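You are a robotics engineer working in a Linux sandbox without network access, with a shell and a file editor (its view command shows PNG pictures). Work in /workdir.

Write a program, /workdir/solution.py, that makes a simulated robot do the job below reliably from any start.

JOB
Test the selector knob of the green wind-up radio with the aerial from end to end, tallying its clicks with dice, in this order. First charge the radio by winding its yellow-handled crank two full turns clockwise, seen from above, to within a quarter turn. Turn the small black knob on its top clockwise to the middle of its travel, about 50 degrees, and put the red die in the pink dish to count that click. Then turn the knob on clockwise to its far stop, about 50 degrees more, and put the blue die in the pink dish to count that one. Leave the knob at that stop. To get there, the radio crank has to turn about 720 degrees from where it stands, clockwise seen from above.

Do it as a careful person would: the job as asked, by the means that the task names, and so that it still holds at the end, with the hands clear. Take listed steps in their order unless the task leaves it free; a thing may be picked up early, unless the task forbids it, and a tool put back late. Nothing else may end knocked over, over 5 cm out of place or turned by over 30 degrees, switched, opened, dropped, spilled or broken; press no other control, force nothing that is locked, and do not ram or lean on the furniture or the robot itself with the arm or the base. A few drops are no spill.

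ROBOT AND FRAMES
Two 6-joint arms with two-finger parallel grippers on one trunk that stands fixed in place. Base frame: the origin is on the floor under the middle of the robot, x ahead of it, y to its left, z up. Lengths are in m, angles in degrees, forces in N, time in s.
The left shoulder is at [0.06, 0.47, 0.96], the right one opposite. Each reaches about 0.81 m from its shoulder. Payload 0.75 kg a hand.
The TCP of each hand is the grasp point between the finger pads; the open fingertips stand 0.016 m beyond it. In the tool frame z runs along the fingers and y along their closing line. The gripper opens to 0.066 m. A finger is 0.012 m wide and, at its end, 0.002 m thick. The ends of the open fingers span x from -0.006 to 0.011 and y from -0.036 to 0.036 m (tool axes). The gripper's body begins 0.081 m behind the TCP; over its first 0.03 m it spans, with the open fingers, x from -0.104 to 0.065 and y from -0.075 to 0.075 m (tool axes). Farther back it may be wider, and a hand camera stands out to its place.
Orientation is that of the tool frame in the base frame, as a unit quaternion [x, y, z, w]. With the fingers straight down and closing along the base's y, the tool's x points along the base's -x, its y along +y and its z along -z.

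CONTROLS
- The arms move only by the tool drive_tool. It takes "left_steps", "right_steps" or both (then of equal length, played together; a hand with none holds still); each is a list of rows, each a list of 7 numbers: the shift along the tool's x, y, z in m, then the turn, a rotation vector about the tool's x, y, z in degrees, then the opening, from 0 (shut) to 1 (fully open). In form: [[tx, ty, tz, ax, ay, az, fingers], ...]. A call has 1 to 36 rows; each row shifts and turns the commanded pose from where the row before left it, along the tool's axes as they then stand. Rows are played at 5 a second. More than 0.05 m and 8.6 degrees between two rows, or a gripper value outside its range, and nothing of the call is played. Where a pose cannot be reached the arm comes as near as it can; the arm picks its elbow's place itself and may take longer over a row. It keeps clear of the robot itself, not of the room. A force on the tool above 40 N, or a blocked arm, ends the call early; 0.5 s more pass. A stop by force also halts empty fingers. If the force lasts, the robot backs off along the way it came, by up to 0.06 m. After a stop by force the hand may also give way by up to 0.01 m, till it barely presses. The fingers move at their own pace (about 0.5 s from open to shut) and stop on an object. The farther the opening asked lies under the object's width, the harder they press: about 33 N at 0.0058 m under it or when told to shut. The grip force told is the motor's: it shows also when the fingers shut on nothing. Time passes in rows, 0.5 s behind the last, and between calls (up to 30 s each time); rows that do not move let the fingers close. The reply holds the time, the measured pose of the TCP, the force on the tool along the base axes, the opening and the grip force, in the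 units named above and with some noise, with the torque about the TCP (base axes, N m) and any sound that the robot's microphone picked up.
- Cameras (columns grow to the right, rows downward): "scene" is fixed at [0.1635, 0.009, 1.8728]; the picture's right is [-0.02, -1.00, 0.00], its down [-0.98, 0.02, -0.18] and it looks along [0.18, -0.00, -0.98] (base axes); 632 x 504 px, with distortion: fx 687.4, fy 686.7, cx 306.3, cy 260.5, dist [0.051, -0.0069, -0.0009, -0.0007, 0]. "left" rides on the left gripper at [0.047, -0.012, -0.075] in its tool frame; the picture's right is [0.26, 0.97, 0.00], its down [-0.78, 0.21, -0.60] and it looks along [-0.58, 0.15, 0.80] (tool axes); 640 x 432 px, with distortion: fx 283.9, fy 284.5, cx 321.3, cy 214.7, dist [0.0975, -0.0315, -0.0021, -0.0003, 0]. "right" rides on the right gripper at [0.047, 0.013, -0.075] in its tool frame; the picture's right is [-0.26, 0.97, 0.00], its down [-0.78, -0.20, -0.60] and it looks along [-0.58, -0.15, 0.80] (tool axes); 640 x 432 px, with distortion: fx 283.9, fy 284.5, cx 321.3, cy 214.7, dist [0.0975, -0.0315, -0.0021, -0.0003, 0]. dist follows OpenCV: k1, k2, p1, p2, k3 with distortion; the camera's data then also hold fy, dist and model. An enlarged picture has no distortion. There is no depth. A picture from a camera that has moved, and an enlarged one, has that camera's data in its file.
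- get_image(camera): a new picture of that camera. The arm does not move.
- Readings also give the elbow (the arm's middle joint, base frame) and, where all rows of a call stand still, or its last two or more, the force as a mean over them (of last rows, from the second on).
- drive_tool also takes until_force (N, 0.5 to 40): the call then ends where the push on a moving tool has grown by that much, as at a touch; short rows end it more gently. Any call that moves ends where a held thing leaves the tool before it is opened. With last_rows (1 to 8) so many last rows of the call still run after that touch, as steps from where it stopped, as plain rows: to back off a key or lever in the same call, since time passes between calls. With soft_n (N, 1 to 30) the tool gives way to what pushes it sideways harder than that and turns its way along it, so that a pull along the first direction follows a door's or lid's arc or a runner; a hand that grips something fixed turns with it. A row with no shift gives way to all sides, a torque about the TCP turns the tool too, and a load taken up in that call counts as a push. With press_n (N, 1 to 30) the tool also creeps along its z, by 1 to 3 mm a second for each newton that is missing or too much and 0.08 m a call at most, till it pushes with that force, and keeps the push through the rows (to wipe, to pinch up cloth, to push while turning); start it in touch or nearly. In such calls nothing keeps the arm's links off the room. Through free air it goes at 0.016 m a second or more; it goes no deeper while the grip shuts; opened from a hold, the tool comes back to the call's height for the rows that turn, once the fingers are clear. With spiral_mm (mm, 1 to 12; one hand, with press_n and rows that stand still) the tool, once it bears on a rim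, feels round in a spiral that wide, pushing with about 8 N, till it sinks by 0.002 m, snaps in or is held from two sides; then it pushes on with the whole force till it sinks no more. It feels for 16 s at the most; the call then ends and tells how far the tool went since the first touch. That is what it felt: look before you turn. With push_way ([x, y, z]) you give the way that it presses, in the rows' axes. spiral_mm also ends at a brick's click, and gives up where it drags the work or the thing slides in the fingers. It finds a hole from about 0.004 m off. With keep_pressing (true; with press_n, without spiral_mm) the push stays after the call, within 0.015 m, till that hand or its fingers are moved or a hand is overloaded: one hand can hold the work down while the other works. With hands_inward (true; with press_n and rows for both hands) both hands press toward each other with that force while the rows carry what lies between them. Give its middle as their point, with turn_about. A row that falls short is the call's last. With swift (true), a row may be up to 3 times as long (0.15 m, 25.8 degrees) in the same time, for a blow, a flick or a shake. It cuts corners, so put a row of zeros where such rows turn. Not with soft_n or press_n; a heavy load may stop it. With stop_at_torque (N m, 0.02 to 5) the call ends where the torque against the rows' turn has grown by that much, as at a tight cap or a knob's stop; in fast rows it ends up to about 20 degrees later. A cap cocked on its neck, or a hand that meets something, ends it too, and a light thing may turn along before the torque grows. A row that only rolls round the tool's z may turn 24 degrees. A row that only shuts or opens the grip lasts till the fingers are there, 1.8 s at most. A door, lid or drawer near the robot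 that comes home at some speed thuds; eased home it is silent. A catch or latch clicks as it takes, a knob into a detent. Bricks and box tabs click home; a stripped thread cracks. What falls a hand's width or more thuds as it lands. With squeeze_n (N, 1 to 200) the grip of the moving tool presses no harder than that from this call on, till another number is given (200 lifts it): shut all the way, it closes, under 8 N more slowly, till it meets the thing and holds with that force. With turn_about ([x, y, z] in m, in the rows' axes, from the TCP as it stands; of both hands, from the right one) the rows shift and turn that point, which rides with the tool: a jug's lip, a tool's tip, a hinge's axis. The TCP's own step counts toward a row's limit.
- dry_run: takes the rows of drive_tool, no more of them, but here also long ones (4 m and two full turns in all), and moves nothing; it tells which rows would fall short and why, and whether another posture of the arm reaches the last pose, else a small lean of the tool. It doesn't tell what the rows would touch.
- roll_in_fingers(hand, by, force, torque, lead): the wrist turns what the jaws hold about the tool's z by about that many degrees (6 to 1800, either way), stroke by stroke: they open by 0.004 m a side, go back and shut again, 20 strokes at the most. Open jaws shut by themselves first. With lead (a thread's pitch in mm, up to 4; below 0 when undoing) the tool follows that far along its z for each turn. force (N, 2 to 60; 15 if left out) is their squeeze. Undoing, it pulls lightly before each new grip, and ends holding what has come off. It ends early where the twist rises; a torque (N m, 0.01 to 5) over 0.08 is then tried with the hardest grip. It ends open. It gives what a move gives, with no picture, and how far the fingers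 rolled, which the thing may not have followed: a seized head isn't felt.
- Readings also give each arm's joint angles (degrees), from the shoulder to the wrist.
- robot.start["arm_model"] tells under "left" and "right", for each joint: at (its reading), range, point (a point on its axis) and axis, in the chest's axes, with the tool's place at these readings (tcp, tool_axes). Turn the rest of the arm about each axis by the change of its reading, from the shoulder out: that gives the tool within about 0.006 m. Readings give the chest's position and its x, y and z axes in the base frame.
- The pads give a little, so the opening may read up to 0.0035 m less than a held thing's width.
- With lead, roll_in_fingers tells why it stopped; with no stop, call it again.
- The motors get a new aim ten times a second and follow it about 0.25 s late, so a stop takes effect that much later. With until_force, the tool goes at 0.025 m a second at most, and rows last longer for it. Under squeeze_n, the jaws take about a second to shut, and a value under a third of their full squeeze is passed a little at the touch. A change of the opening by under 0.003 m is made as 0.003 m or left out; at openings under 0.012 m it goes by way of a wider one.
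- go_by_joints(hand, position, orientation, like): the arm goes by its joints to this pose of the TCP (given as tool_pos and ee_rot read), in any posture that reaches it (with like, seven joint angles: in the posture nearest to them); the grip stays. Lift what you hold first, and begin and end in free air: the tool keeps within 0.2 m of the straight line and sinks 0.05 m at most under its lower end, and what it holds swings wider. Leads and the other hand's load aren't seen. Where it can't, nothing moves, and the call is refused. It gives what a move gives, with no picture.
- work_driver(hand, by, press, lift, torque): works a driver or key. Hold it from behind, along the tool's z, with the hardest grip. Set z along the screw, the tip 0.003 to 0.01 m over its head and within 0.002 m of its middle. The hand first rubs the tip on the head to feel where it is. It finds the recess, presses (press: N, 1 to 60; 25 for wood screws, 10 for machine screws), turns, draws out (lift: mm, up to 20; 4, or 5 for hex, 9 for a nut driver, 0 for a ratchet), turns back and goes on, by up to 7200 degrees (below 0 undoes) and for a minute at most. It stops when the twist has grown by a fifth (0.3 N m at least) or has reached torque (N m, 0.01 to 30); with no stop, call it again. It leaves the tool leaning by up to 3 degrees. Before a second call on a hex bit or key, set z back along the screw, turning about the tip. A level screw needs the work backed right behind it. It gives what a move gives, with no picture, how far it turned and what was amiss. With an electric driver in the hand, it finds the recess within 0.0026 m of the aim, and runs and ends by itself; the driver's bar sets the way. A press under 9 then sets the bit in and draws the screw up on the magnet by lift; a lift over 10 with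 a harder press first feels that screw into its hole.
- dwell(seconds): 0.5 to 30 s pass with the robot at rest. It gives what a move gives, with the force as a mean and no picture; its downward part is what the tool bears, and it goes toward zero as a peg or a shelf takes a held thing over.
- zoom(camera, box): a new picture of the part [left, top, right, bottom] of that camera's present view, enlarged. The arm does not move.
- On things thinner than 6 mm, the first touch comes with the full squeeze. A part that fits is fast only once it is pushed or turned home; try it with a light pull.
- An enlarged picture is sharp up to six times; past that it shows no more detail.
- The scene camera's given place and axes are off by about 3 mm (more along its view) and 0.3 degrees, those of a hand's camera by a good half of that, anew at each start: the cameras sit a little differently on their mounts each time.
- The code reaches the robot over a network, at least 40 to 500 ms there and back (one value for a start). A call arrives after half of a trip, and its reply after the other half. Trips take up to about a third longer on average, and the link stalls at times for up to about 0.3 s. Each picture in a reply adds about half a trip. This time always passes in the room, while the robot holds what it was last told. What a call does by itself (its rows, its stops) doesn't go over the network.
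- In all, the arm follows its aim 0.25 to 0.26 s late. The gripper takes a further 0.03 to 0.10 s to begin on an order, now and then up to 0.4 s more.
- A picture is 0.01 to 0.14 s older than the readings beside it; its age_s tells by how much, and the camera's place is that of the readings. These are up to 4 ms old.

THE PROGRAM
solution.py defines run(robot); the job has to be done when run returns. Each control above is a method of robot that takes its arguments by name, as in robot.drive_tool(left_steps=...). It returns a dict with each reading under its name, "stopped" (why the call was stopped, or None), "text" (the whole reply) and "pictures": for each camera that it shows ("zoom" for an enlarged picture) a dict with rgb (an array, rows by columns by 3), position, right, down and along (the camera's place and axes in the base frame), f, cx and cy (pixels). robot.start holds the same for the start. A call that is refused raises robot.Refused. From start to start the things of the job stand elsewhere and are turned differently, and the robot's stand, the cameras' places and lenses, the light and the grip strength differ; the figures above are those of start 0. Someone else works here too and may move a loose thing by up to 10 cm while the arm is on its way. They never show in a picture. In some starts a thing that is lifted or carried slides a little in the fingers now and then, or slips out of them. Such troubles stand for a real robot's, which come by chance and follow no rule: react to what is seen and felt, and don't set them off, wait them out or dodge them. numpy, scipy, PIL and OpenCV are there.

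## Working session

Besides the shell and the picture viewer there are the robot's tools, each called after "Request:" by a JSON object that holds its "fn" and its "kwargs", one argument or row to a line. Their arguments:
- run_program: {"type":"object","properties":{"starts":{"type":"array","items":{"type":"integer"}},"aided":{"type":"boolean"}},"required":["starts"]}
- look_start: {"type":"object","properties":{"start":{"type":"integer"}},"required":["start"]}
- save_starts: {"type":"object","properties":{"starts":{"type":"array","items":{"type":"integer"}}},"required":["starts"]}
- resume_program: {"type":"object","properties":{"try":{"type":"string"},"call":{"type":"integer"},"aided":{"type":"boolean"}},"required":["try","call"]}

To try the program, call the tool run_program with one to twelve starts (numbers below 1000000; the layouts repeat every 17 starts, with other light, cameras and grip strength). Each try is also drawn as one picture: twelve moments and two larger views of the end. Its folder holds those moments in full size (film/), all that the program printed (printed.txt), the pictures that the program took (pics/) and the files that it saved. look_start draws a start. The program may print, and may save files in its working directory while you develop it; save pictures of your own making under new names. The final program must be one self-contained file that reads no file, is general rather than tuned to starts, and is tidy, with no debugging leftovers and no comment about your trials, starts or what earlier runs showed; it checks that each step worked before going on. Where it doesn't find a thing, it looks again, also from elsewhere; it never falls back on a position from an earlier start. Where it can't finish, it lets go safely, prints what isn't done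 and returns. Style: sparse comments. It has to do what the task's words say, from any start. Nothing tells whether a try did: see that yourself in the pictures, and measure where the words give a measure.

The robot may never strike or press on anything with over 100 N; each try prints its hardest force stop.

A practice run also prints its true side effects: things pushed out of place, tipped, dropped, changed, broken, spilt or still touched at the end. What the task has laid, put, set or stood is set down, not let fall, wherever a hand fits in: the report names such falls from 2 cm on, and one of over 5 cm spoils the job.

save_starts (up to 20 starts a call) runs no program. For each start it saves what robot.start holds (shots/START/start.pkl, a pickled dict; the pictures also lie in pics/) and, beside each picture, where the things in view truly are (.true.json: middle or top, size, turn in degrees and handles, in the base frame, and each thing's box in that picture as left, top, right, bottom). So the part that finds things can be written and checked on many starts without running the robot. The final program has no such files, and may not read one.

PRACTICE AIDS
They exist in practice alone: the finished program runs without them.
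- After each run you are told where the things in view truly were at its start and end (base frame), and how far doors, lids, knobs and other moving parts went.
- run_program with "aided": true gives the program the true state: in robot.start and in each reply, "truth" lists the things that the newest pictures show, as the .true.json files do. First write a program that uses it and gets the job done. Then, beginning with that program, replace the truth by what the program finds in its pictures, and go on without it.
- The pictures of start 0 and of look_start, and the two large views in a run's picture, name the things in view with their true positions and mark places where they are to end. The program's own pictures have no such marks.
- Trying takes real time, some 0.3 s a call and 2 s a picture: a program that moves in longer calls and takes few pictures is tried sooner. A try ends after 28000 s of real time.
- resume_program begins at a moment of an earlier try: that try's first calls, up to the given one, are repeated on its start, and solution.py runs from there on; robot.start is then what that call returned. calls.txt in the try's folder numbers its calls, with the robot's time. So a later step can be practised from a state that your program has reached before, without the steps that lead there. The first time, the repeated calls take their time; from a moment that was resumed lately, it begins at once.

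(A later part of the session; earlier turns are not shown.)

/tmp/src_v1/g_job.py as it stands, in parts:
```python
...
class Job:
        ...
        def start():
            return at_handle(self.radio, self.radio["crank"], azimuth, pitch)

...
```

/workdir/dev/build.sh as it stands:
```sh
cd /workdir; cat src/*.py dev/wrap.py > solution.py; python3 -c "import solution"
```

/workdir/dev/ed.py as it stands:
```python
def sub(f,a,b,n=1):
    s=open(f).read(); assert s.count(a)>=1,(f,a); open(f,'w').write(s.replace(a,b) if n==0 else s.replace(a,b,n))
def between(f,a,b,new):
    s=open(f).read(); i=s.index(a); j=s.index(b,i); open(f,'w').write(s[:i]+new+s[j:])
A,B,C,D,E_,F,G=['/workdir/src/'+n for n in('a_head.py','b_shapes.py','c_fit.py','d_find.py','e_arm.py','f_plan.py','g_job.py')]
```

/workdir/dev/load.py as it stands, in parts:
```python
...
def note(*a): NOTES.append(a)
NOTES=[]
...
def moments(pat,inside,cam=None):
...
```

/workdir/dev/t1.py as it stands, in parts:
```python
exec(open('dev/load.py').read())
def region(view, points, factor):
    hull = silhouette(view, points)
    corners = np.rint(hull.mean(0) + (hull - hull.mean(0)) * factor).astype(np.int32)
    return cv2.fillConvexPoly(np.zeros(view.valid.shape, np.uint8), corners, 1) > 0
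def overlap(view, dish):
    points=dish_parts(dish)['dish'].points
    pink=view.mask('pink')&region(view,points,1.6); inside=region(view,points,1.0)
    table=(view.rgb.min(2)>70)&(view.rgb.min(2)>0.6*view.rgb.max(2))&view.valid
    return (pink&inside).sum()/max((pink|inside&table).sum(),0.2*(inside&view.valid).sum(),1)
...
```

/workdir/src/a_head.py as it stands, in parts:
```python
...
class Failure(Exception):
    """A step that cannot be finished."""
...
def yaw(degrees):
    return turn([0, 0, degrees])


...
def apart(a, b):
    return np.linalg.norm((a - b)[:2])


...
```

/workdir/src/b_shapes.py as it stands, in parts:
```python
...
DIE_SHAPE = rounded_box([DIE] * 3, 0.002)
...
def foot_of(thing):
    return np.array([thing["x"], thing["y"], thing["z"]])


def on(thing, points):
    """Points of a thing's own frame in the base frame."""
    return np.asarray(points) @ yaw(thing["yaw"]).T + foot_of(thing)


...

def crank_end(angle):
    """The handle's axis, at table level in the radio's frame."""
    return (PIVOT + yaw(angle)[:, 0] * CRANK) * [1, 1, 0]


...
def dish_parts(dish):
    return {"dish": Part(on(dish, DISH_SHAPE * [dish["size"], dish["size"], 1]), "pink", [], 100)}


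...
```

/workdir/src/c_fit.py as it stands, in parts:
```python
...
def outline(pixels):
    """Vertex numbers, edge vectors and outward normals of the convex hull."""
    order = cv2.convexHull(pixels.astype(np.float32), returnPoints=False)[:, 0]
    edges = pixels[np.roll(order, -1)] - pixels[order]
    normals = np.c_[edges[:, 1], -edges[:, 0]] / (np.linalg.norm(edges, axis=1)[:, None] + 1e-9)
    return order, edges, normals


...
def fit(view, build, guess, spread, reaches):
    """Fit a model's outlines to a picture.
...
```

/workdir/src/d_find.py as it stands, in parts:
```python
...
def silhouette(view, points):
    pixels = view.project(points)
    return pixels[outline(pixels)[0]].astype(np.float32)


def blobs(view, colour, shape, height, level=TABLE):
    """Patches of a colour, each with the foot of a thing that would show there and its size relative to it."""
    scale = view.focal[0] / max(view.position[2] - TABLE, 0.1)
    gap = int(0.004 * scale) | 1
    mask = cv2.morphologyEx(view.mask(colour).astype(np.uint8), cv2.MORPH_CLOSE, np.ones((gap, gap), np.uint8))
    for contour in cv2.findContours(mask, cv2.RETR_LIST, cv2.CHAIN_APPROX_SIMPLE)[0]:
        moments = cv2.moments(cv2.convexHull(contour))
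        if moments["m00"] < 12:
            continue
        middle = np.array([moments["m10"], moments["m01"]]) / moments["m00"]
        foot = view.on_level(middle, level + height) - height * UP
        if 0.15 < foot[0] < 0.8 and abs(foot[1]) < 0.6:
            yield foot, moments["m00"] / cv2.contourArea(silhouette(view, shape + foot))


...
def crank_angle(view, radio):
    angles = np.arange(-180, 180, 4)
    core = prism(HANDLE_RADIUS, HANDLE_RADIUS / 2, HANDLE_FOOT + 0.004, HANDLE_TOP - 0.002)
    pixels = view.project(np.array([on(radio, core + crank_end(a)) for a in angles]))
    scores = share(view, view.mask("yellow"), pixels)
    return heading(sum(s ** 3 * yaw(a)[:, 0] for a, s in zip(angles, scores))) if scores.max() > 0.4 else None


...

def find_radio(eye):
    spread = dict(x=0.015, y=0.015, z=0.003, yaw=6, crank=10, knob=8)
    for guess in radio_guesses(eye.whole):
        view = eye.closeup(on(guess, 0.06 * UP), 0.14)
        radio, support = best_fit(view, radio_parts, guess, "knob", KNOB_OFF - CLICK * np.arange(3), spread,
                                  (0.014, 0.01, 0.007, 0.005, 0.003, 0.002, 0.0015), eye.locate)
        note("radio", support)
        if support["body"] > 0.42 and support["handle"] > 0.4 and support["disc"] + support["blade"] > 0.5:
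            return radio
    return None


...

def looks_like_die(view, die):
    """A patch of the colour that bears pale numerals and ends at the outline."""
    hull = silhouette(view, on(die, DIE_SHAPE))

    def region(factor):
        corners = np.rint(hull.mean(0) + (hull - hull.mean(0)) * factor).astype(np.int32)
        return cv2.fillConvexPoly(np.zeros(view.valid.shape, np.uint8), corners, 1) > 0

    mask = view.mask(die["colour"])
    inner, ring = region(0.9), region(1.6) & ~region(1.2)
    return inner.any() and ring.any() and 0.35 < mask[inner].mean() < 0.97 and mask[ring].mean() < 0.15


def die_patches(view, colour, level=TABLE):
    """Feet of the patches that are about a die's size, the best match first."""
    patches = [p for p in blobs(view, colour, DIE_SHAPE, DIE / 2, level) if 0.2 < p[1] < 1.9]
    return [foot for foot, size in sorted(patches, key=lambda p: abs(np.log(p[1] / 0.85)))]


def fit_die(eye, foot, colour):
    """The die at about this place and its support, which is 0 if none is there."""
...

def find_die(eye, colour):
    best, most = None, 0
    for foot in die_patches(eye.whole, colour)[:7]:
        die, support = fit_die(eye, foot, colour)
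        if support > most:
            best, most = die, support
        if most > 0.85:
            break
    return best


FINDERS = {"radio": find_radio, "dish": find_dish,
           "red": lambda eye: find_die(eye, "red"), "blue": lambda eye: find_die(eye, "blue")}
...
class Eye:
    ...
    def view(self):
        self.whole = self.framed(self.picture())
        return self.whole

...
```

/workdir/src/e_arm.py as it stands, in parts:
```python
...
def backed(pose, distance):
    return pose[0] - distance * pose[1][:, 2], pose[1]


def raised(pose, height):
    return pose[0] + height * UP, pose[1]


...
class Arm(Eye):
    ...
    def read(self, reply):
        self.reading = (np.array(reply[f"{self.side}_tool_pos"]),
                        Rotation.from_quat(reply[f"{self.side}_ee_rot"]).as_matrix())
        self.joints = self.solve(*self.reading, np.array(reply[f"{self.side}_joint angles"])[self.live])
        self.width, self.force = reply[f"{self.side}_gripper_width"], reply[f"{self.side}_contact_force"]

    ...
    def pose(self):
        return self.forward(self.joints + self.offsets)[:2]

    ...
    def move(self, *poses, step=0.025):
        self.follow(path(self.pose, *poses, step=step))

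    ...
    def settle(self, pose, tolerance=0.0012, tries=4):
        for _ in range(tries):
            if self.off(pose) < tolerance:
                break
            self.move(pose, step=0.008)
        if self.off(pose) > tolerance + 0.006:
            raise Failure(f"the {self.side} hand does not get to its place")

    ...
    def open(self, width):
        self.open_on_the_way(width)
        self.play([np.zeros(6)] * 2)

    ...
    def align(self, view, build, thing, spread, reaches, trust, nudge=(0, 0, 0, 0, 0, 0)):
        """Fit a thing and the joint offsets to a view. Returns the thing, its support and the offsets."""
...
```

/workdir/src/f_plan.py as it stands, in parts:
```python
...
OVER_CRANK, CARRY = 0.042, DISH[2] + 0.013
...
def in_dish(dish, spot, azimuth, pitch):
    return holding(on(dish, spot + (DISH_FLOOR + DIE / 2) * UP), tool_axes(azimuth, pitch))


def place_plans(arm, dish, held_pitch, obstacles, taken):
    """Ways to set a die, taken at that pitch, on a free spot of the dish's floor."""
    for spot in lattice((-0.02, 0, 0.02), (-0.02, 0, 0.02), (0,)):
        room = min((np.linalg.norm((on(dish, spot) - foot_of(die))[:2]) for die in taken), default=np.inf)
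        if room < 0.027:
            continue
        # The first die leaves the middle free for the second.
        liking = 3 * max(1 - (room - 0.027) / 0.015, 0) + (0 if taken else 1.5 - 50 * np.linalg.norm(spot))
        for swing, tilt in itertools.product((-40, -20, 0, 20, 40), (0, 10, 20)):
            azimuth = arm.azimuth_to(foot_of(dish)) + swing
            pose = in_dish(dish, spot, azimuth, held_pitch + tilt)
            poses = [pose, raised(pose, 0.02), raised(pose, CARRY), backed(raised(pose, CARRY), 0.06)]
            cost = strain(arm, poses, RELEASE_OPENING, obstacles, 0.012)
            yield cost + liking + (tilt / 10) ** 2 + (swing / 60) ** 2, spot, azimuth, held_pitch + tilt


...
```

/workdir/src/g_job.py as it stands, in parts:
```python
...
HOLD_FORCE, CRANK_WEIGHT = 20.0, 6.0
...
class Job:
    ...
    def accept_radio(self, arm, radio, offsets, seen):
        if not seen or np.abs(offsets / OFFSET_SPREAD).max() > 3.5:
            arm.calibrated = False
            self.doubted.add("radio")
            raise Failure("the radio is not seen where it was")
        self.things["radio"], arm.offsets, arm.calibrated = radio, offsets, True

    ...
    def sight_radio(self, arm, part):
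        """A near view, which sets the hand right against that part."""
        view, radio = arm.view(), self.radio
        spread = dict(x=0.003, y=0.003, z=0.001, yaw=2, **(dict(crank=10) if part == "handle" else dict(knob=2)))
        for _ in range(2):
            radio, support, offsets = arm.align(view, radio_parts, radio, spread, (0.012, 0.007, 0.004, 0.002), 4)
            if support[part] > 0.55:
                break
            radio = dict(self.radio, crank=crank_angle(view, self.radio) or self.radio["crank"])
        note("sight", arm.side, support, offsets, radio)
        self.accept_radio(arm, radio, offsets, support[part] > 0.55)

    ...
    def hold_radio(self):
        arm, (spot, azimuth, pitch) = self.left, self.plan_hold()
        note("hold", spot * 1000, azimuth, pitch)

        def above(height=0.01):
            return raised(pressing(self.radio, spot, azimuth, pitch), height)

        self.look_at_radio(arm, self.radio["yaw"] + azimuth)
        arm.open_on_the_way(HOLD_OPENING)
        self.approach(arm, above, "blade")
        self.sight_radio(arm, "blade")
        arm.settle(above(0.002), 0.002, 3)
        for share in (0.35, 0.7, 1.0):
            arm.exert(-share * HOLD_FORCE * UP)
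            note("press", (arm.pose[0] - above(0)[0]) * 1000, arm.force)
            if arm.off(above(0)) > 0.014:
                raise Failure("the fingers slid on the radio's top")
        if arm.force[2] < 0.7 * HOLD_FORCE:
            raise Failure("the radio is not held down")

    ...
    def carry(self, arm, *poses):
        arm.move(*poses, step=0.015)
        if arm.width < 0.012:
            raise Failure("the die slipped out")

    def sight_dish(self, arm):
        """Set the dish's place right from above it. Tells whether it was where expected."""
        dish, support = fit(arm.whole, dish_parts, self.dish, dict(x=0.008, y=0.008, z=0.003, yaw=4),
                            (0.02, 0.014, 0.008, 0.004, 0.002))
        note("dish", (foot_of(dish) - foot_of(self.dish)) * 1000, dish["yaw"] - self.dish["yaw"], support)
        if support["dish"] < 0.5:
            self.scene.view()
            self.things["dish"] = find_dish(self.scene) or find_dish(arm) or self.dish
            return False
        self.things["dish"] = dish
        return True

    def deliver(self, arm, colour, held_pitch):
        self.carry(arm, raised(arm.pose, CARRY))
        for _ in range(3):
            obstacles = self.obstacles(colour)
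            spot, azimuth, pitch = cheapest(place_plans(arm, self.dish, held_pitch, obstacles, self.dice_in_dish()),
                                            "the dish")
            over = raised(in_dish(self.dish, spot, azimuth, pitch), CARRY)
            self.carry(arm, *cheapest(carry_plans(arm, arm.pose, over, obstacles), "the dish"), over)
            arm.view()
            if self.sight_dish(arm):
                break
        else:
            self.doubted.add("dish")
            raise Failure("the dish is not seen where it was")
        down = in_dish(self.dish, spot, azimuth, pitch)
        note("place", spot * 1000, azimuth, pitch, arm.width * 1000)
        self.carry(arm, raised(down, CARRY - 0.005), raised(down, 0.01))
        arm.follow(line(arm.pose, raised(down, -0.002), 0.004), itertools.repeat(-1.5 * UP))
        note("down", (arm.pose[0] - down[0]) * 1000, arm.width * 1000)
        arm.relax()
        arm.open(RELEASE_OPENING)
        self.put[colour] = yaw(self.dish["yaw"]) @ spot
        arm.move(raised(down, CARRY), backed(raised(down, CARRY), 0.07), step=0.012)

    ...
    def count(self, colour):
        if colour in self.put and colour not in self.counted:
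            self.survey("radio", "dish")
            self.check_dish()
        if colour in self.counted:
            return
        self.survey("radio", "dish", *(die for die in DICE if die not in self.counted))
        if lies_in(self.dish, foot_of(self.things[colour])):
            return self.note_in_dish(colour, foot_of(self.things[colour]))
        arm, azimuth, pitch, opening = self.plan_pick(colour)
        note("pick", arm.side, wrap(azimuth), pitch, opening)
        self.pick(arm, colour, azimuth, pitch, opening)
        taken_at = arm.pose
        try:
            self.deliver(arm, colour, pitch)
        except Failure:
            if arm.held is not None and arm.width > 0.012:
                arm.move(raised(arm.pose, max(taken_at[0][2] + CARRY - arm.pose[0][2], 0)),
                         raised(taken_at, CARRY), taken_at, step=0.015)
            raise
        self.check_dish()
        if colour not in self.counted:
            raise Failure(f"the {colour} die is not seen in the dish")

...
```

```bash
cd /workdir && export OMP_NUM_THREADS=1 OPENBLAS_NUM_THREADS=1 && cp -r src dev/src_021 && cat > /tmp/e.py <<'E'
exec(open('/workdir/dev/ed.py').read())
sub(B,'''def crank_end(angle):''','''def and_beside(thing, distance):
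    """The thing, and copies of it that far off to its four sides."""
    return [thing] + [dict(thing, **{axis: thing[axis] + step}) for axis in "xy" for step in (-distance, distance)]


def crank_end(angle):''')
sub(D,'''def blobs(view''','''def region(view, points, factor):
    """A mask of the outline of these points, enlarged by that factor."""
    hull = silhouette(view, points)
    corners = np.rint(hull.mean(0) + (hull - hull.mean(0)) * factor).astype(np.int32)
    return (cv2.fillConvexPoly(np.zeros(view.valid.shape, np.uint8), corners, 1) > 0) & view.valid


def blobs(view''')
sub(D,'''def find_radio(eye):''','''def first_good(results, score, enough):
    """The first result that scores enough, or else the best."""
    tried = []
    for result in results:
        tried.append(result)
        if score(result) > enough:
            break
    return max(tried, key=score, default=None)


def find_radio(eye):''')
sub(D,'support["handle"] > 0.4 and','support["handle"] > 0.3 and')
between(D,'def looks_like_die','def die_patches','''def refit_dish(view, guess):
    """The dish at about this place, and how well it and the pink patch there cover each other."""
    dish, _ = fit(view, dish_parts, guess, dict(x=0.008, y=0.008, z=0.003, yaw=4), (0.02, 0.014, 0.008, 0.004, 0.002))
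    points = dish_parts(dish)["dish"].points
    inside, pink = region(view, points, 1.0), view.mask("pink") & region(view, points, 1.6)
    table = view.rgb.min(2) > np.maximum(0.6 * view.rgb.max(2), 70)
    return dish, (pink & inside).sum() / max((pink | inside & table).sum(), 0.2 * inside.sum(), 1)


def looks_like_die(view, die):
    """A patch of the colour that bears pale numerals and ends at the outline."""
    points, mask = on(die, DIE_SHAPE), view.mask(die["colour"])
    inner, ring = region(view, points, 0.9), region(view, points, 1.6) & ~region(view, points, 1.2)
    return inner.any() and ring.any() and 0.35 < mask[inner].mean() < 0.97 and mask[ring].mean() < 0.15


''')
between(D,'def find_die(','FINDERS =','''def find_die(eye, colour):
    fits = (fit_die(eye, foot, colour) for foot in die_patches(eye.whole, colour)[:7])
    die, support = first_good(fits, lambda result: result[1], 0.85) or (None, 0)
    return die if support else None


''')
sub(F,'''def place_plans(''','''def over_dish(dish, azimuth, pitch):
    """The carrying pose from which the camera sees three of the dish's sides."""
    return raised(in_dish(dish, -0.025 * yaw(azimuth - dish["yaw"])[:, 0], azimuth, pitch), CARRY)


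def place_plans(''')
sub(F,'''            poses = [pose, raised(pose, 0.02), raised(pose, CARRY), backed(raised(pose, CARRY), 0.06)]
''','''            poses = [over_dish(dish, azimuth, held_pitch + tilt), pose, raised(pose, 0.02), raised(pose, CARRY),
                     backed(raised(pose, CARRY), 0.06)]
''')
between(G,'''        view, radio = arm.view(), self.radio
''','''        note("sight"''','''        view, guesses = arm.view(), and_beside(self.radio, 0.008)
        spread = dict(x=0.003, y=0.003, z=0.001, yaw=2, **(dict(crank=10) if part == "handle" else dict(knob=2)))
        if part == "handle":
            guesses.insert(1, dict(self.radio, crank=crank_angle(view, self.radio) or self.radio["crank"]))
        fits = (arm.align(view, radio_parts, guess, spread, (0.012, 0.007, 0.004, 0.002), 4) for guess in guesses)
        radio, support, offsets = first_good(fits, lambda result: result[1][part], 0.72)
''')
sub(G,'self.accept_radio(arm, radio, offsets, support[part] > 0.55)','self.accept_radio(arm, radio, offsets, support[part] > 0.6)')
sub(G,'< 0.7 * HOLD_FORCE','< 0.35 * HOLD_FORCE')
between(G,'    def sight_dish','    def deliver','''    def sight_dish(self, arm):
        """Set the dish's place right from above it. Tells whether it was about where expected."""
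        fits = (refit_dish(arm.whole, guess) for guess in and_beside(self.dish, 0.035))
        dish, overlap = first_good(fits, lambda result: result[1], 0.92)
        note("dish", (foot_of(dish) - foot_of(self.dish)) * 1000, dish["yaw"] - self.dish["yaw"], overlap)
        if overlap < 0.85:
            self.scene.view()
            self.things["dish"] = find_dish(self.scene) or find_dish(arm) or self.dish
            return False
        self.things["dish"], shift = dish, apart(foot_of(dish), foot_of(self.dish))
        return shift < 0.022

''')
sub(G,'over = raised(in_dish(self.dish, spot, azimuth, pitch), CARRY)','over = over_dish(self.dish, azimuth, pitch)')
sub(G,'''        self.carry(arm, raised(down, CARRY - 0.005), raised(down, 0.01))
''','''        self.carry(arm, raised(down, CARRY))
        arm.settle(raised(down, CARRY - 0.008), 0.003, 2)
        self.carry(arm, raised(down, 0.01))
''')
sub(G,'''            if arm.held is not None and arm.width > 0.012:
                arm.move(raised(arm.pose, max(taken_at[0][2] + CARRY - arm.pose[0][2], 0)),
                         raised(taken_at, CARRY), taken_at, step=0.015)
''','''            arm.move(raised(arm.pose, max(taken_at[0][2] + CARRY - arm.pose[0][2], 0)))
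            if arm.held is not None:
                self.carry(arm, raised(taken_at, CARRY))
                self.carry(arm, taken_at)
''')
sub(G,'''        arm.move(*poses, step=0.015)
        if arm.width < 0.012:
            raise Failure("the die slipped out")
''','''        if arm.width > 0.012:
            arm.move(*poses, step=0.015)
        if arm.width <= 0.012:
            raise Failure("the die slipped out")
''')
E
python3 /tmp/e.py && sh dev/build.sh && cat > dev/t6.py <<'E'
exec(open('dev/load.py').read())
for fn in ('deliver','check_dish'):
  for name,job,eye,stack,truth in moments('021',fn):
    if 'find_dish' in stack or 'fit_die' in stack: continue
    v=eye.view(); d0=job.dish; out=name; job.scene.view=lambda:None
    find_dish=lambda e:None
    t=time.time(); ok=job.sight_dish(eye); d1=job.dish; out+=f' {ok} {NOTES[-1][3]:.2f} {time.time()-t:.2f}s '
    for dx,dy in ((.03,0),(-.03,0),(0,.05),(.03,-.03),(.07,.07),(-.07,.05),(-.08,0)):
        job.things['dish']=dict(d1,x=d1['x']+dx,y=d1['y']+dy); ok=job.sight_dish(eye)
        out+=' %s%3.0f/%.2f'%('+' if ok else '-',apart(foot_of(job.dish),foot_of(d1))*1000,NOTES[-1][3])
    print(out)
E
python3 dev/t6.py | awk 'NR<=24 || NR%4==0'; cat dev/sm2.py
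```

```text
021/19#185 True 0.97 0.04s  -  7/0.95 - 19/0.94 - 12/0.96 - 42/0.82 - 99/0.25 - 86/0.58 - 80/0.45
021/19#238 True 0.96 0.03s  -  5/0.95 -  6/0.95 -  0/0.96 -  1/0.96 - 99/0.51 - 86/0.26 - 80/0.14
021/19#242 True 0.97 0.03s  -  5/0.96 -  1/0.97 -  2/0.95 -  1/0.97 - 99/0.40 - 86/0.24 - 80/0.13
021/19#246 True 0.96 0.04s  -  4/0.96 -  5/0.96 -  1/0.96 -  1/0.96 - 99/0.43 - 86/0.26 - 80/0.26
021/19#285 True 0.96 0.04s  -  5/0.92 -  1/0.96 -  0/0.96 -  0/0.96 - 99/0.50 - 86/0.40 -  9/0.91
021/20#211 True 0.97 0.04s  + 21/0.92 + 13/0.98 -  2/0.97 - 21/0.93 - 99/0.30 - 86/0.32 - 30/0.86
021/20#267 True 0.94 0.03s  -  0/0.94 -  0/0.94 -  0/0.94 -  0/0.94 - 99/0.29 - 86/0.55 - 80/0.59
021/21#172 True 0.98 0.03s  - 14/0.98 -  1/0.98 -  1/0.98 - 17/0.97 - 99/0.23 - 86/0.31 - 80/0.40
021/21#227 True 0.95 0.04s  -  0/0.95 -  0/0.95 -  0/0.95 - 42/0.79 - 99/0.16 - 86/0.57 - 80/0.56
021/24#172 True 0.98 0.03s  + 17/0.93 -  1/0.98 -  0/0.98 + 22/0.89 - 99/0.27 - 86/0.39 -  9/0.96
021/24#231 True 0.94 0.03s  -  0/0.94 -  0/0.94 -  0/0.94 -  0/0.94 - 99/0.17 - 86/0.59 - 80/0.63
021/28#168 True 0.98 0.04s  + 28/0.94 -  5/0.98 -  0/0.98 + 26/0.95 - 99/0.29 - 86/0.29 - 80/0.66
021/28#223 True 0.94 0.04s  -  0/0.94 -  0/0.94 -  0/0.94 -  2/0.94 - 99/0.17 - 86/0.49 - 80/0.59
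021/29#190 True 0.98 0.04s  + 10/0.96 -  2/0.98 -  0/0.98 - 10/0.96 - 99/0.36 - 86/0.38 - 80/0.62
021/29#260 True 0.94 0.03s  -  0/0.94 -  0/0.94 -  0/0.94 -  0/0.94 - 99/0.36 - 86/0.52 - 80/0.62
021/32#168 True 0.98 0.03s  + 26/0.94 -  5/0.98 -  1/0.98 - 17/0.96 - 99/0.38 - 86/0.32 - 23/0.91
021/32#223 True 0.94 0.03s  -  0/0.94 -  0/0.94 -  0/0.94 -  0/0.94 - 99/0.31 - 86/0.59 - 80/0.68
021/33#169 True 0.98 0.03s  + 30/0.93 -  1/0.98 -  0/0.98 - 30/0.93 - 99/0.31 - 86/0.37 - 80/0.83
021/33#224 True 0.95 0.03s  -  0/0.95 -  0/0.95 -  0/0.95 - 42/0.67 - 99/0.20 - 86/0.55 - 80/0.69
021/59#217 True 0.96 0.04s  + 14/0.93 -  1/0.96 -  0/0.96 -  0/0.96 - 99/0.43 - 86/0.29 -  1/0.96
021/59#314 True 0.95 0.03s  -  0/0.95 -  0/0.95 -  0/0.95 -  0/0.95 - 99/0.17 - 86/0.49 - 80/0.74
021/61#166 True 0.97 0.05s  -  0/0.97 -  0/0.97 - 14/0.92 - 13/0.98 - 99/0.26 - 86/0.47 - 80/0.38
021/61#222 True 0.98 0.03s  -  0/0.98 -  0/0.98 -  0/0.98 -  0/0.98 - 99/0.28 - 86/0.82 - 80/0.42
021/19#193 True 0.98 0.03s  -  0/0.98 -  0/0.98 -  0/0.98 -  0/0.98 - 99/0.32 - 86/0.42 - 80/0.69
021/21#180 True 0.98 0.03s  -  0/0.98 -  0/0.97 -  0/0.97 -  0/0.98 - 99/0.23 - 86/0.52 - 80/0.40
021/28#176 True 0.96 0.03s  -  0/0.96 -  0/0.96 -  0/0.96 -  0/0.96 - 99/0.20 - 86/0.41 - 80/0.55
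021/29#268 True 0.96 0.03s  -  0/0.96 -  0/0.96 -  0/0.96 -  0/0.96 - 99/0.26 - 86/0.39 - 80/0.55
021/33#177 True 0.95 0.03s  -  0/0.95 -  0/0.95 -  0/0.95 -  0/0.95 - 99/0.24 - 86/0.38 - 80/0.57
021/61#174 True 0.97 0.03s  -  0/0.98 -  0/0.98 -  0/0.98 - 42/0.58 - 99/0.18 - 86/0.56 - 80/0.41
import sys,glob,re,pickle,numpy as np
for d in sorted(glob.glob(f'runs/{sys.argv[1]}_*'),key=lambda d:int(d.split('start')[1])):
    N=open(d+'/notes.txt').read().split('\n'); L=pickle.load(open(d+'/log.pkl','rb'))
    f=[max(np.linalg.norm(r[s+'_contact_force']) for s in('left','right')) if 'left_contact_force' in r else 0 for _,_,r in L]
    tr=[l for l in N if ' TRUE' in l]
    print('==',d[5:],open(d+'/printed.txt').read().strip()[:150],tr[-1].split('TRUE')[1] if tr else '','strokes',sum(' stroke ' in l for l in N),'twists',[' '.join(l.split()[2:6]) for l in N if ' twist ' in l],'knob',[l.split()[-1] for l in N if ' knob {' in l],'maxF',round(max(f)),'@',int(np.argmax(f)),[(i,r['stopped'][:60]) for i,(_,_,r) in enumerate(L) if r.get('stopped')])
    for l in N:
        if re.match(r'#\d+ (FAILURE|CRASH|search|SOUND)',l): print('  !',l[:150])
        elif ' survey ' in l and 'None' in l: print('  ?',l.split()[0],re.findall(r'(\w+):None',l))
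```

```bash
cd /workdir && cat > dev/wrap2.py <<'E'

_rng = []; _done = set()
def _shift(job, name, key):
    if key in _done: return
    _done.add(key)
    if not _rng: _rng.append(np.random.default_rng(int(job.robot.start['pictures']['scene']['rgb'].sum())))
    for _ in range(200):
        a, d = _rng[0].uniform(0, 6.283), _rng[0].uniform(0.04, 0.10)
        t = job.things[name]; n = dict(t, x=t['x'] + d*np.cos(a), y=t['y'] + d*np.sin(a))
        job.things[name] = n; mine = job.points(name)
        others = np.vstack([job.points(k) for k, v in job.things.items() if v and k != name] + [job.clutter])
        if 0.25 < n['x'] < 0.6 and np.linalg.norm(mine[::3, None, :2] - others[None, ::3, :2], axis=2).min() > 0.03: break
        job.things[name] = t
    note('SOUND shift', name, (foot_of(job.things[name]) - foot_of(t))*1000)
def _before(method, what):
    old = getattr(Job, method)
    def f(self, *a):
        w = what(self, *a)
        if w: _shift(self, *w)
        return old(self, *a)
    setattr(Job, method, f)
_before('hold_radio', lambda j: ('radio', 'w'))
_before('read_knob', lambda j, a: ('radio', 'k') if j.counted else None)
_before('plan_pick', lambda j, c: (c, c) if c == 'red' else None)
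_before('deliver', lambda j, a, c, p: ('dish', 'd' + c))
E
cat src/*.py dev/wrap.py dev/wrap2.py > solution.py; python3 -c "import solution"
```

```text
(no output)
```

Request:
{"fn": "run_program", "kwargs": {
  "starts": [19,20,22,26,29],
  "aided": true
}}

```text
start 19: the program ran to its end; ended at 663 s after 311 calls; force stops 0; side effects: none; picture: runs/022_start19/film.png
truly, at the start (base frame, m): radio crank middle [0.55, -0.155, 0.843], turned to 0.0 degrees (shut 0.0, open 360.0); wind-up radio mode dial middle [0.538, -0.048, 0.829], turned to 0.0 degrees (shut 0.0, open 100.0); number die middle [0.426, 0.041, 0.759], turned -17.0 degrees; sweet dish middle [0.576, 0.103, 0.765], turned 131.0 degrees; number die middle [0.315, 0.103, 0.759], turned -88.0 degrees
truly, at the end (base frame, m): radio crank middle [0.536, -0.159, 0.843], turned to 720.3 degrees (shut 0.0, open 360.0); wind-up radio mode dial middle [0.533, -0.052, 0.829], turned to 100.0 degrees (shut 0.0, open 100.0); number die middle [0.575, 0.103, 0.763], turned -54.0 degrees; sweet dish middle [0.575, 0.104, 0.765], turned 131.0 degrees; number die middle [0.601, 0.101, 0.763], turned -14.0 degrees
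truly, parts that move: radio crank turns from 0 (shut) to 360 (open) degrees: 0 at the start, -0.2 to 720.3 on the way, 720.3 at the end; wind-up radio mode dial turns from 0 (shut) to 100 (open) degrees: 0 at the start, 0 to 100 on the way, 100 at the end; battery tester test button slides from 0 (shut) to 3 (open) mm: -0 at the start, -0 to -0 on the way, -0 at the end; tag printer clear button slides from 0 (shut) to 3 (open) mm: -0 at the start, -0 to -0 on the way, -0 at the end; tag printer m button slides from 0 (shut) to 3 (open) mm: -0 at the start, -0 to -0 on the way, -0 at the end; counting coin bank zero button slides from 0 (shut) to 3 (open) mm: -0 at the start, -0 to -0 on the way, -0 at the end; tag printer print button slides from 0 (shut) to 3 (open) mm: -0 at the start, -0 to -0 on the way, -0 at the end; tag printer u button slides from 0 (shut) to 3 (open) mm: -0 at the start, -0 to -0 on the way, -0 at the end
Done.

start 20: the program ran to its end; ended at 656 s after 338 calls; force stops 0; side effects: none; picture: runs/022_start20/film.png
truly, at the start (base frame, m): radio crank middle [0.5, -0.105, 0.843], turned to 0.0 degrees (shut 0.0, open 360.0); wind-up radio mode dial middle [0.488, 0.002, 0.829], turned to 0.0 degrees (shut 0.0, open 100.0); number die middle [0.283, 0.188, 0.759], turned -139.0 degrees; sweet dish middle [0.491, 0.173, 0.765], turned -172.0 degrees; number die middle [0.366, 0.085, 0.759], turned -19.0 degrees; tag printer print button middle [0.524, 0.302, 0.788], slid to -0.0 (shut 0.0, open 0.003); tag printer u button middle [0.552, 0.288, 0.788], slid to -0.0 (shut 0.0, open 0.003); plastic drawer tag middle [0.47, 0.34, 0.753], turned -90.0 degrees; wind-up radio middle [0.5, -0.05, 0.85], turned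 -90.0 degrees; counting coin bank zero button middle [0.645, 0.133, 0.851], slid to -0.0 (shut 0.0, open 0.003); tag printer t button middle [0.552, 0.317, 0.788], slid to -0.0 (shut 0.0, open 0.003); tag printer k button middle [0.578, 0.288, 0.788], slid to -0.0 (shut 0.0, open 0.003); tag printer s button middle [0.552, 0.346, 0.788], slid to -0.0 (shut 0.0, open 0.003); tag printer g button middle [0.578, 0.317, 0.788], slid to -0.0 (shut 0.0, open 0.003); tag printer r button middle [0.552, 0.375, 0.788], slid to -0.0 (shut 0.0, open 0.003); tag printer e button middle [0.578, 0.346, 0.788], slid to -0.0 (shut 0.0, open 0.003)
truly, at the end (base frame, m): radio crank middle [0.491, -0.107, 0.843], turned to 714.4 degrees (shut 0.0, open 360.0); wind-up radio mode dial middle [0.485, 0.001, 0.829], turned to 100.0 degrees (shut 0.0, open 100.0); number die middle [0.511, 0.176, 0.763], turned -85.0 degrees; sweet dish middle [0.491, 0.173, 0.765], turned -172.0 degrees; number die middle [0.473, 0.168, 0.763], turned 6.0 degrees; battery tester test button middle [0.527, 0.61, 0.778], slid to -0.0 (shut 0.0, open 0.003); pencil cup middle [0.565, 0.75, 0.79], turned 0.0 degrees; block battery middle [0.485, 0.515, 0.758], turned -90.0 degrees; battery tester middle [0.565, 0.61, 0.767], turned -90.0 degrees; block battery middle [0.535, 0.515, 0.758], turned -90.0 degrees
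truly, parts that move: radio crank turns from 0 (shut) to 360 (open) degrees: 0 at the start, -0.3 to 714.4 on the way, 714.4 at the end; wind-up radio mode dial turns from 0 (shut) to 100 (open) degrees: 0 at the start, 0 to 100 on the way, 100 at the end; tag printer print button slides from 0 (shut) to 3 (open) mm: -0 at the start, -0 to -0 on the way, -0 at the end; tag printer u button slides from 0 (shut) to 3 (open) mm: -0 at the start, -0 to -0 on the way, -0 at the end; counting coin bank zero button slides from 0 (shut) to 3 (open) mm: -0 at the start, -0 to -0 on the way, -0 at the end; tag printer t button slides from 0 (shut) to 3 (open) mm: -0 at the start, -0 to -0 on the way, -0 at the end; tag printer k button slides from 0 (shut) to 3 (open) mm: -0 at the start, -0 to -0 on the way, -0 at the end; tag printer s button slides from 0 (shut) to 3 (open) mm: -0 at the start, -0 to -0 on the way, -0 at the end
Done.

start 22: the program ran to its end; ended at 598 s after 330 calls; force stops 0; side effects: none; picture: runs/022_start22/film.png
truly, at the start (base frame, m): radio crank middle [0.55, -0.155, 0.843], turned to 0.0 degrees (shut 0.0, open 360.0); wind-up radio mode dial middle [0.538, -0.048, 0.829], turned to 0.0 degrees (shut 0.0, open 100.0); number die middle [0.393, 0.134, 0.759], turned -31.0 degrees; sweet dish middle [0.509, 0.064, 0.765], turned 71.0 degrees; number die middle [0.425, -0.06, 0.759], turned -79.0 degrees; tag printer print button middle [0.574, 0.252, 0.788], slid to -0.0 (shut 0.0, open 0.003); wind-up radio middle [0.55, -0.1, 0.85], turned -90.0 degrees; tag printer u button middle [0.602, 0.238, 0.788], slid to -0.0 (shut 0.0, open 0.003); plastic drawer tag middle [0.52, 0.29, 0.753], turned -90.0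 degrees; tag printer t button middle [0.602, 0.267, 0.788], slid to -0.0 (shut 0.0, open 0.003); counting coin bank zero button middle [0.695, 0.083, 0.851], slid to -0.0 (shut 0.0, open 0.003); tag printer k button middle [0.628, 0.238, 0.788], slid to -0.0 (shut 0.0, open 0.003); tag printer s button middle [0.602, 0.296, 0.788], slid to -0.0 (shut 0.0, open 0.003); tag printer g button middle [0.628, 0.267, 0.788], slid to -0.0 (shut 0.0, open 0.003); tag printer r button middle [0.602, 0.325, 0.788], slid to -0.0 (shut 0.0, open 0.003); tag printer e button middle [0.628, 0.296, 0.788], slid to -0.0 (shut 0.0, open 0.003)
truly, at the end (base frame, m): radio crank middle [0.54, -0.159, 0.843], turned to 722.8 degrees (shut 0.0, open 360.0); wind-up radio mode dial middle [0.536, -0.052, 0.829], turned to 100.0 degrees (shut 0.0, open 100.0); number die middle [0.521, 0.057, 0.763], turned 71.0 degrees; sweet dish middle [0.511, 0.062, 0.765], turned 71.0 degrees; number die middle [0.425, -0.06, 0.759], turned -79.0 degrees; battery tester test button middle [0.577, 0.56, 0.778], slid to -0.0 (shut 0.0, open 0.003); block battery middle [0.535, 0.465, 0.758], turned -90.0 degrees; battery tester middle [0.615, 0.56, 0.767], turned -90.0 degrees
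truly, parts that move: radio crank turns from 0 (shut) to 360 (open) degrees: 0 at the start, 0 to 722.8 on the way, 722.8 at the end; wind-up radio mode dial turns from 0 (shut) to 100 (open) degrees: 0 at the start, 0 to 100 on the way, 100 at the end; tag printer print button slides from 0 (shut) to 3 (open) mm: -0 at the start, -0 to -0 on the way, -0 at the end; tag printer u button slides from 0 (shut) to 3 (open) mm: -0 at the start, -0 to -0 on the way, -0 at the end; tag printer t button slides from 0 (shut) to 3 (open) mm: -0 at the start, -0 to -0 on the way, -0 at the end; counting coin bank zero button slides from 0 (shut) to 3 (open) mm: -0 at the start, -0 to -0 on the way, -0 at the end; tag printer k button slides from 0 (shut) to 3 (open) mm: -0 at the start, -0 to -0 on the way, -0 at the end; tag printer s button slides from 0 (shut) to 3 (open) mm: -0 at the start, -0 to -0 on the way, -0 at the end
Stopped, as there is no clear way to take the blue die to the dish. Not done: put the blue die in the dish; see that the red die is still in the dish; take the hands clear.

start 26: the program ran to its end; ended at 596 s after 324 calls; force stops 1, the hardest at 40 N; side effects: none; picture: runs/022_start26/film.png
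truly, at the start (base frame, m): radio crank middle [0.5, -0.205, 0.843], turned to 0.0 degrees (shut 0.0, open 360.0); wind-up radio mode dial middle [0.488, -0.098, 0.829], turned to 0.0 degrees (shut 0.0, open 100.0); number die middle [0.41, 0.139, 0.759], turned -46.0 degrees; sweet dish middle [0.399, 0.031, 0.765], turned -162.0 degrees; number die middle [0.396, -0.129, 0.759], turned -2.0 degrees; tag printer print button middle [0.524, 0.202, 0.788], slid to -0.0 (shut 0.0, open 0.003); badge blank middle [0.485, -0.37, 0.753], turned 22.0 degrees; tag printer u button middle [0.552, 0.188, 0.788], slid to -0.0 (shut 0.0, open 0.003); wind-up radio middle [0.5, -0.15, 0.85], turned -90.0 degrees; plastic drawer tag middle [0.47, 0.24, 0.753], turned -90.0 degrees; tag printer t button middle [0.552, 0.217, 0.788], slid to -0.0 (shut 0.0, open 0.003); tag printer k button middle [0.578, 0.188, 0.788], slid to -0.0 (shut 0.0, open 0.003); badge blank middle [0.485, -0.43, 0.753], turned -34.0 degrees; tag printer s button middle [0.552, 0.246, 0.788], slid to -0.0 (shut 0.0, open 0.003); counting coin bank zero button middle [0.645, 0.033, 0.851], slid to -0.0 (shut 0.0, open 0.003); tag printer g button middle [0.578, 0.217, 0.788], slid to -0.0 (shut 0.0, open 0.003)
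truly, at the end (base frame, m): radio crank middle [0.488, -0.209, 0.843], turned to 723.5 degrees (shut 0.0, open 360.0); wind-up radio mode dial middle [0.484, -0.102, 0.829], turned to 100.0 degrees (shut 0.0, open 100.0); number die middle [0.401, 0.015, 0.763], turned -73.0 degrees; sweet dish middle [0.399, 0.031, 0.765], turned -162.0 degrees; number die middle [0.392, 0.048, 0.763], turned 95.0 degrees; nickel coin middle [0.336, 0.728, 0.755], turned 87.0 degrees; coin dish middle [0.3, 0.75, 0.757], turned 0.0 degrees; battery tester test button middle [0.527, 0.51, 0.778], slid to -0.0 (shut 0.0, open 0.003); battery tester middle [0.565, 0.51, 0.767], turned -90.0 degrees; badge press lever middle [0.693, -0.46, 1.045], turned to -0.0 degrees (shut 0.0, open 60.0)
truly, parts that move: radio crank turns from 0 (shut) to 360 (open) degrees: 0 at the start, -0.1 to 723.5 on the way, 723.5 at the end; wind-up radio mode dial turns from 0 (shut) to 100 (open) degrees: 0 at the start, 0 to 100 on the way, 100 at the end; tag printer print button slides from 0 (shut) to 3 (open) mm: -0 at the start, -0 to -0 on the way, -0 at the end; tag printer u button slides from 0 (shut) to 3 (open) mm: -0 at the start, -0 to -0 on the way, -0 at the end; tag printer t button slides from 0 (shut) to 3 (open) mm: -0 at the start, -0 to -0 on the way, -0 at the end; tag printer k button slides from 0 (shut) to 3 (open) mm: -0 at the start, -0 to -0 on the way, -0 at the end; tag printer s button slides from 0 (shut) to 3 (open) mm: -0 at the start, -0 to -0 on the way, -0 at the end; counting coin bank zero button slides from 0 (shut) to 3 (open) mm: -0 at the start, -0 to -0 on the way, -0 at the end
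Done.

start 29: the program ran to its end; ended at 495 s after 240 calls; force stops 0; side effects: none; picture: runs/022_start29/film.png
truly, at the start (base frame, m): radio crank middle [0.5, -0.155, 0.843], turned to 0.0 degrees (shut 0.0, open 360.0); wind-up radio mode dial middle [0.488, -0.048, 0.829], turned to 0.0 degrees (shut 0.0, open 100.0); number die middle [0.359, 0.178, 0.759], turned -130.0 degrees; sweet dish middle [0.451, 0.14, 0.765], turned 82.0 degrees; number die middle [0.407, 0.046, 0.759], turned 179.0 degrees; wind-up radio middle [0.5, -0.1, 0.85], turned -90.0 degrees; tag printer print button middle [0.524, 0.252, 0.788], slid to -0.0 (shut 0.0, open 0.003); badge blank middle [0.485, -0.32, 0.753], turned 22.0 degrees; tag printer u button middle [0.552, 0.238, 0.788], slid to -0.0 (shut 0.0, open 0.003); plastic drawer tag middle [0.47, 0.29, 0.753], turned -90.0 degrees; tag printer t button middle [0.552, 0.267, 0.788], slid to -0.0 (shut 0.0, open 0.003); tag printer k button middle [0.578, 0.238, 0.788], slid to -0.0 (shut 0.0, open 0.003); counting coin bank zero button middle [0.645, 0.083, 0.851], slid to -0.0 (shut 0.0, open 0.003); tag printer s button middle [0.552, 0.296, 0.788], slid to -0.0 (shut 0.0, open 0.003); tag printer g button middle [0.578, 0.267, 0.788], slid to -0.0 (shut 0.0, open 0.003); badge blank middle [0.485, -0.38, 0.753], turned -34.0 degrees
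truly, at the end (base frame, m): radio crank middle [0.463, -0.137, 0.843], turned to 442.2 degrees (shut 0.0, open 360.0); wind-up radio mode dial middle [0.484, -0.054, 0.829], turned to 0.0 degrees (shut 0.0, open 100.0); number die middle [0.359, 0.178, 0.759], turned -130.0 degrees; sweet dish middle [0.451, 0.14, 0.765], turned 82.0 degrees; number die middle [0.407, 0.046, 0.759], turned 179.0 degrees
truly, parts that move: radio crank turns from 0 (shut) to 360 (open) degrees: 0 at the start, 0 to 442.2 on the way, 442.2 at the end; wind-up radio mode dial turns from 0 (shut) to 100 (open) degrees: 0 at the start, 0 to 0 on the way, 0 at the end; tag printer print button slides from 0 (shut) to 3 (open) mm: -0 at the start, -0 to -0 on the way, -0 at the end; tag printer u button slides from 0 (shut) to 3 (open) mm: -0 at the start, -0 to -0 on the way, -0 at the end; tag printer t button slides from 0 (shut) to 3 (open) mm: -0 at the start, -0 to -0 on the way, -0 at the end; tag printer k button slides from 0 (shut) to 3 (open) mm: -0 at the start, -0 to -0 on the way, -0 at the end; counting coin bank zero button slides from 0 (shut) to 3 (open) mm: -0 at the start, -0 to -0 on the way, -0 at the end; tag printer s button slides from 0 (shut) to 3 (open) mm: -0 at the start, -0 to -0 on the way, -0 at the end
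Stopped, as the radio is not seen where it was. Not done: wind the crank two turns; turn the knob to the middle; put the red die in the dish; turn the knob to its far stop; put the blue die in the dish; see that the red die is still in the dish; take the hands clear.
```

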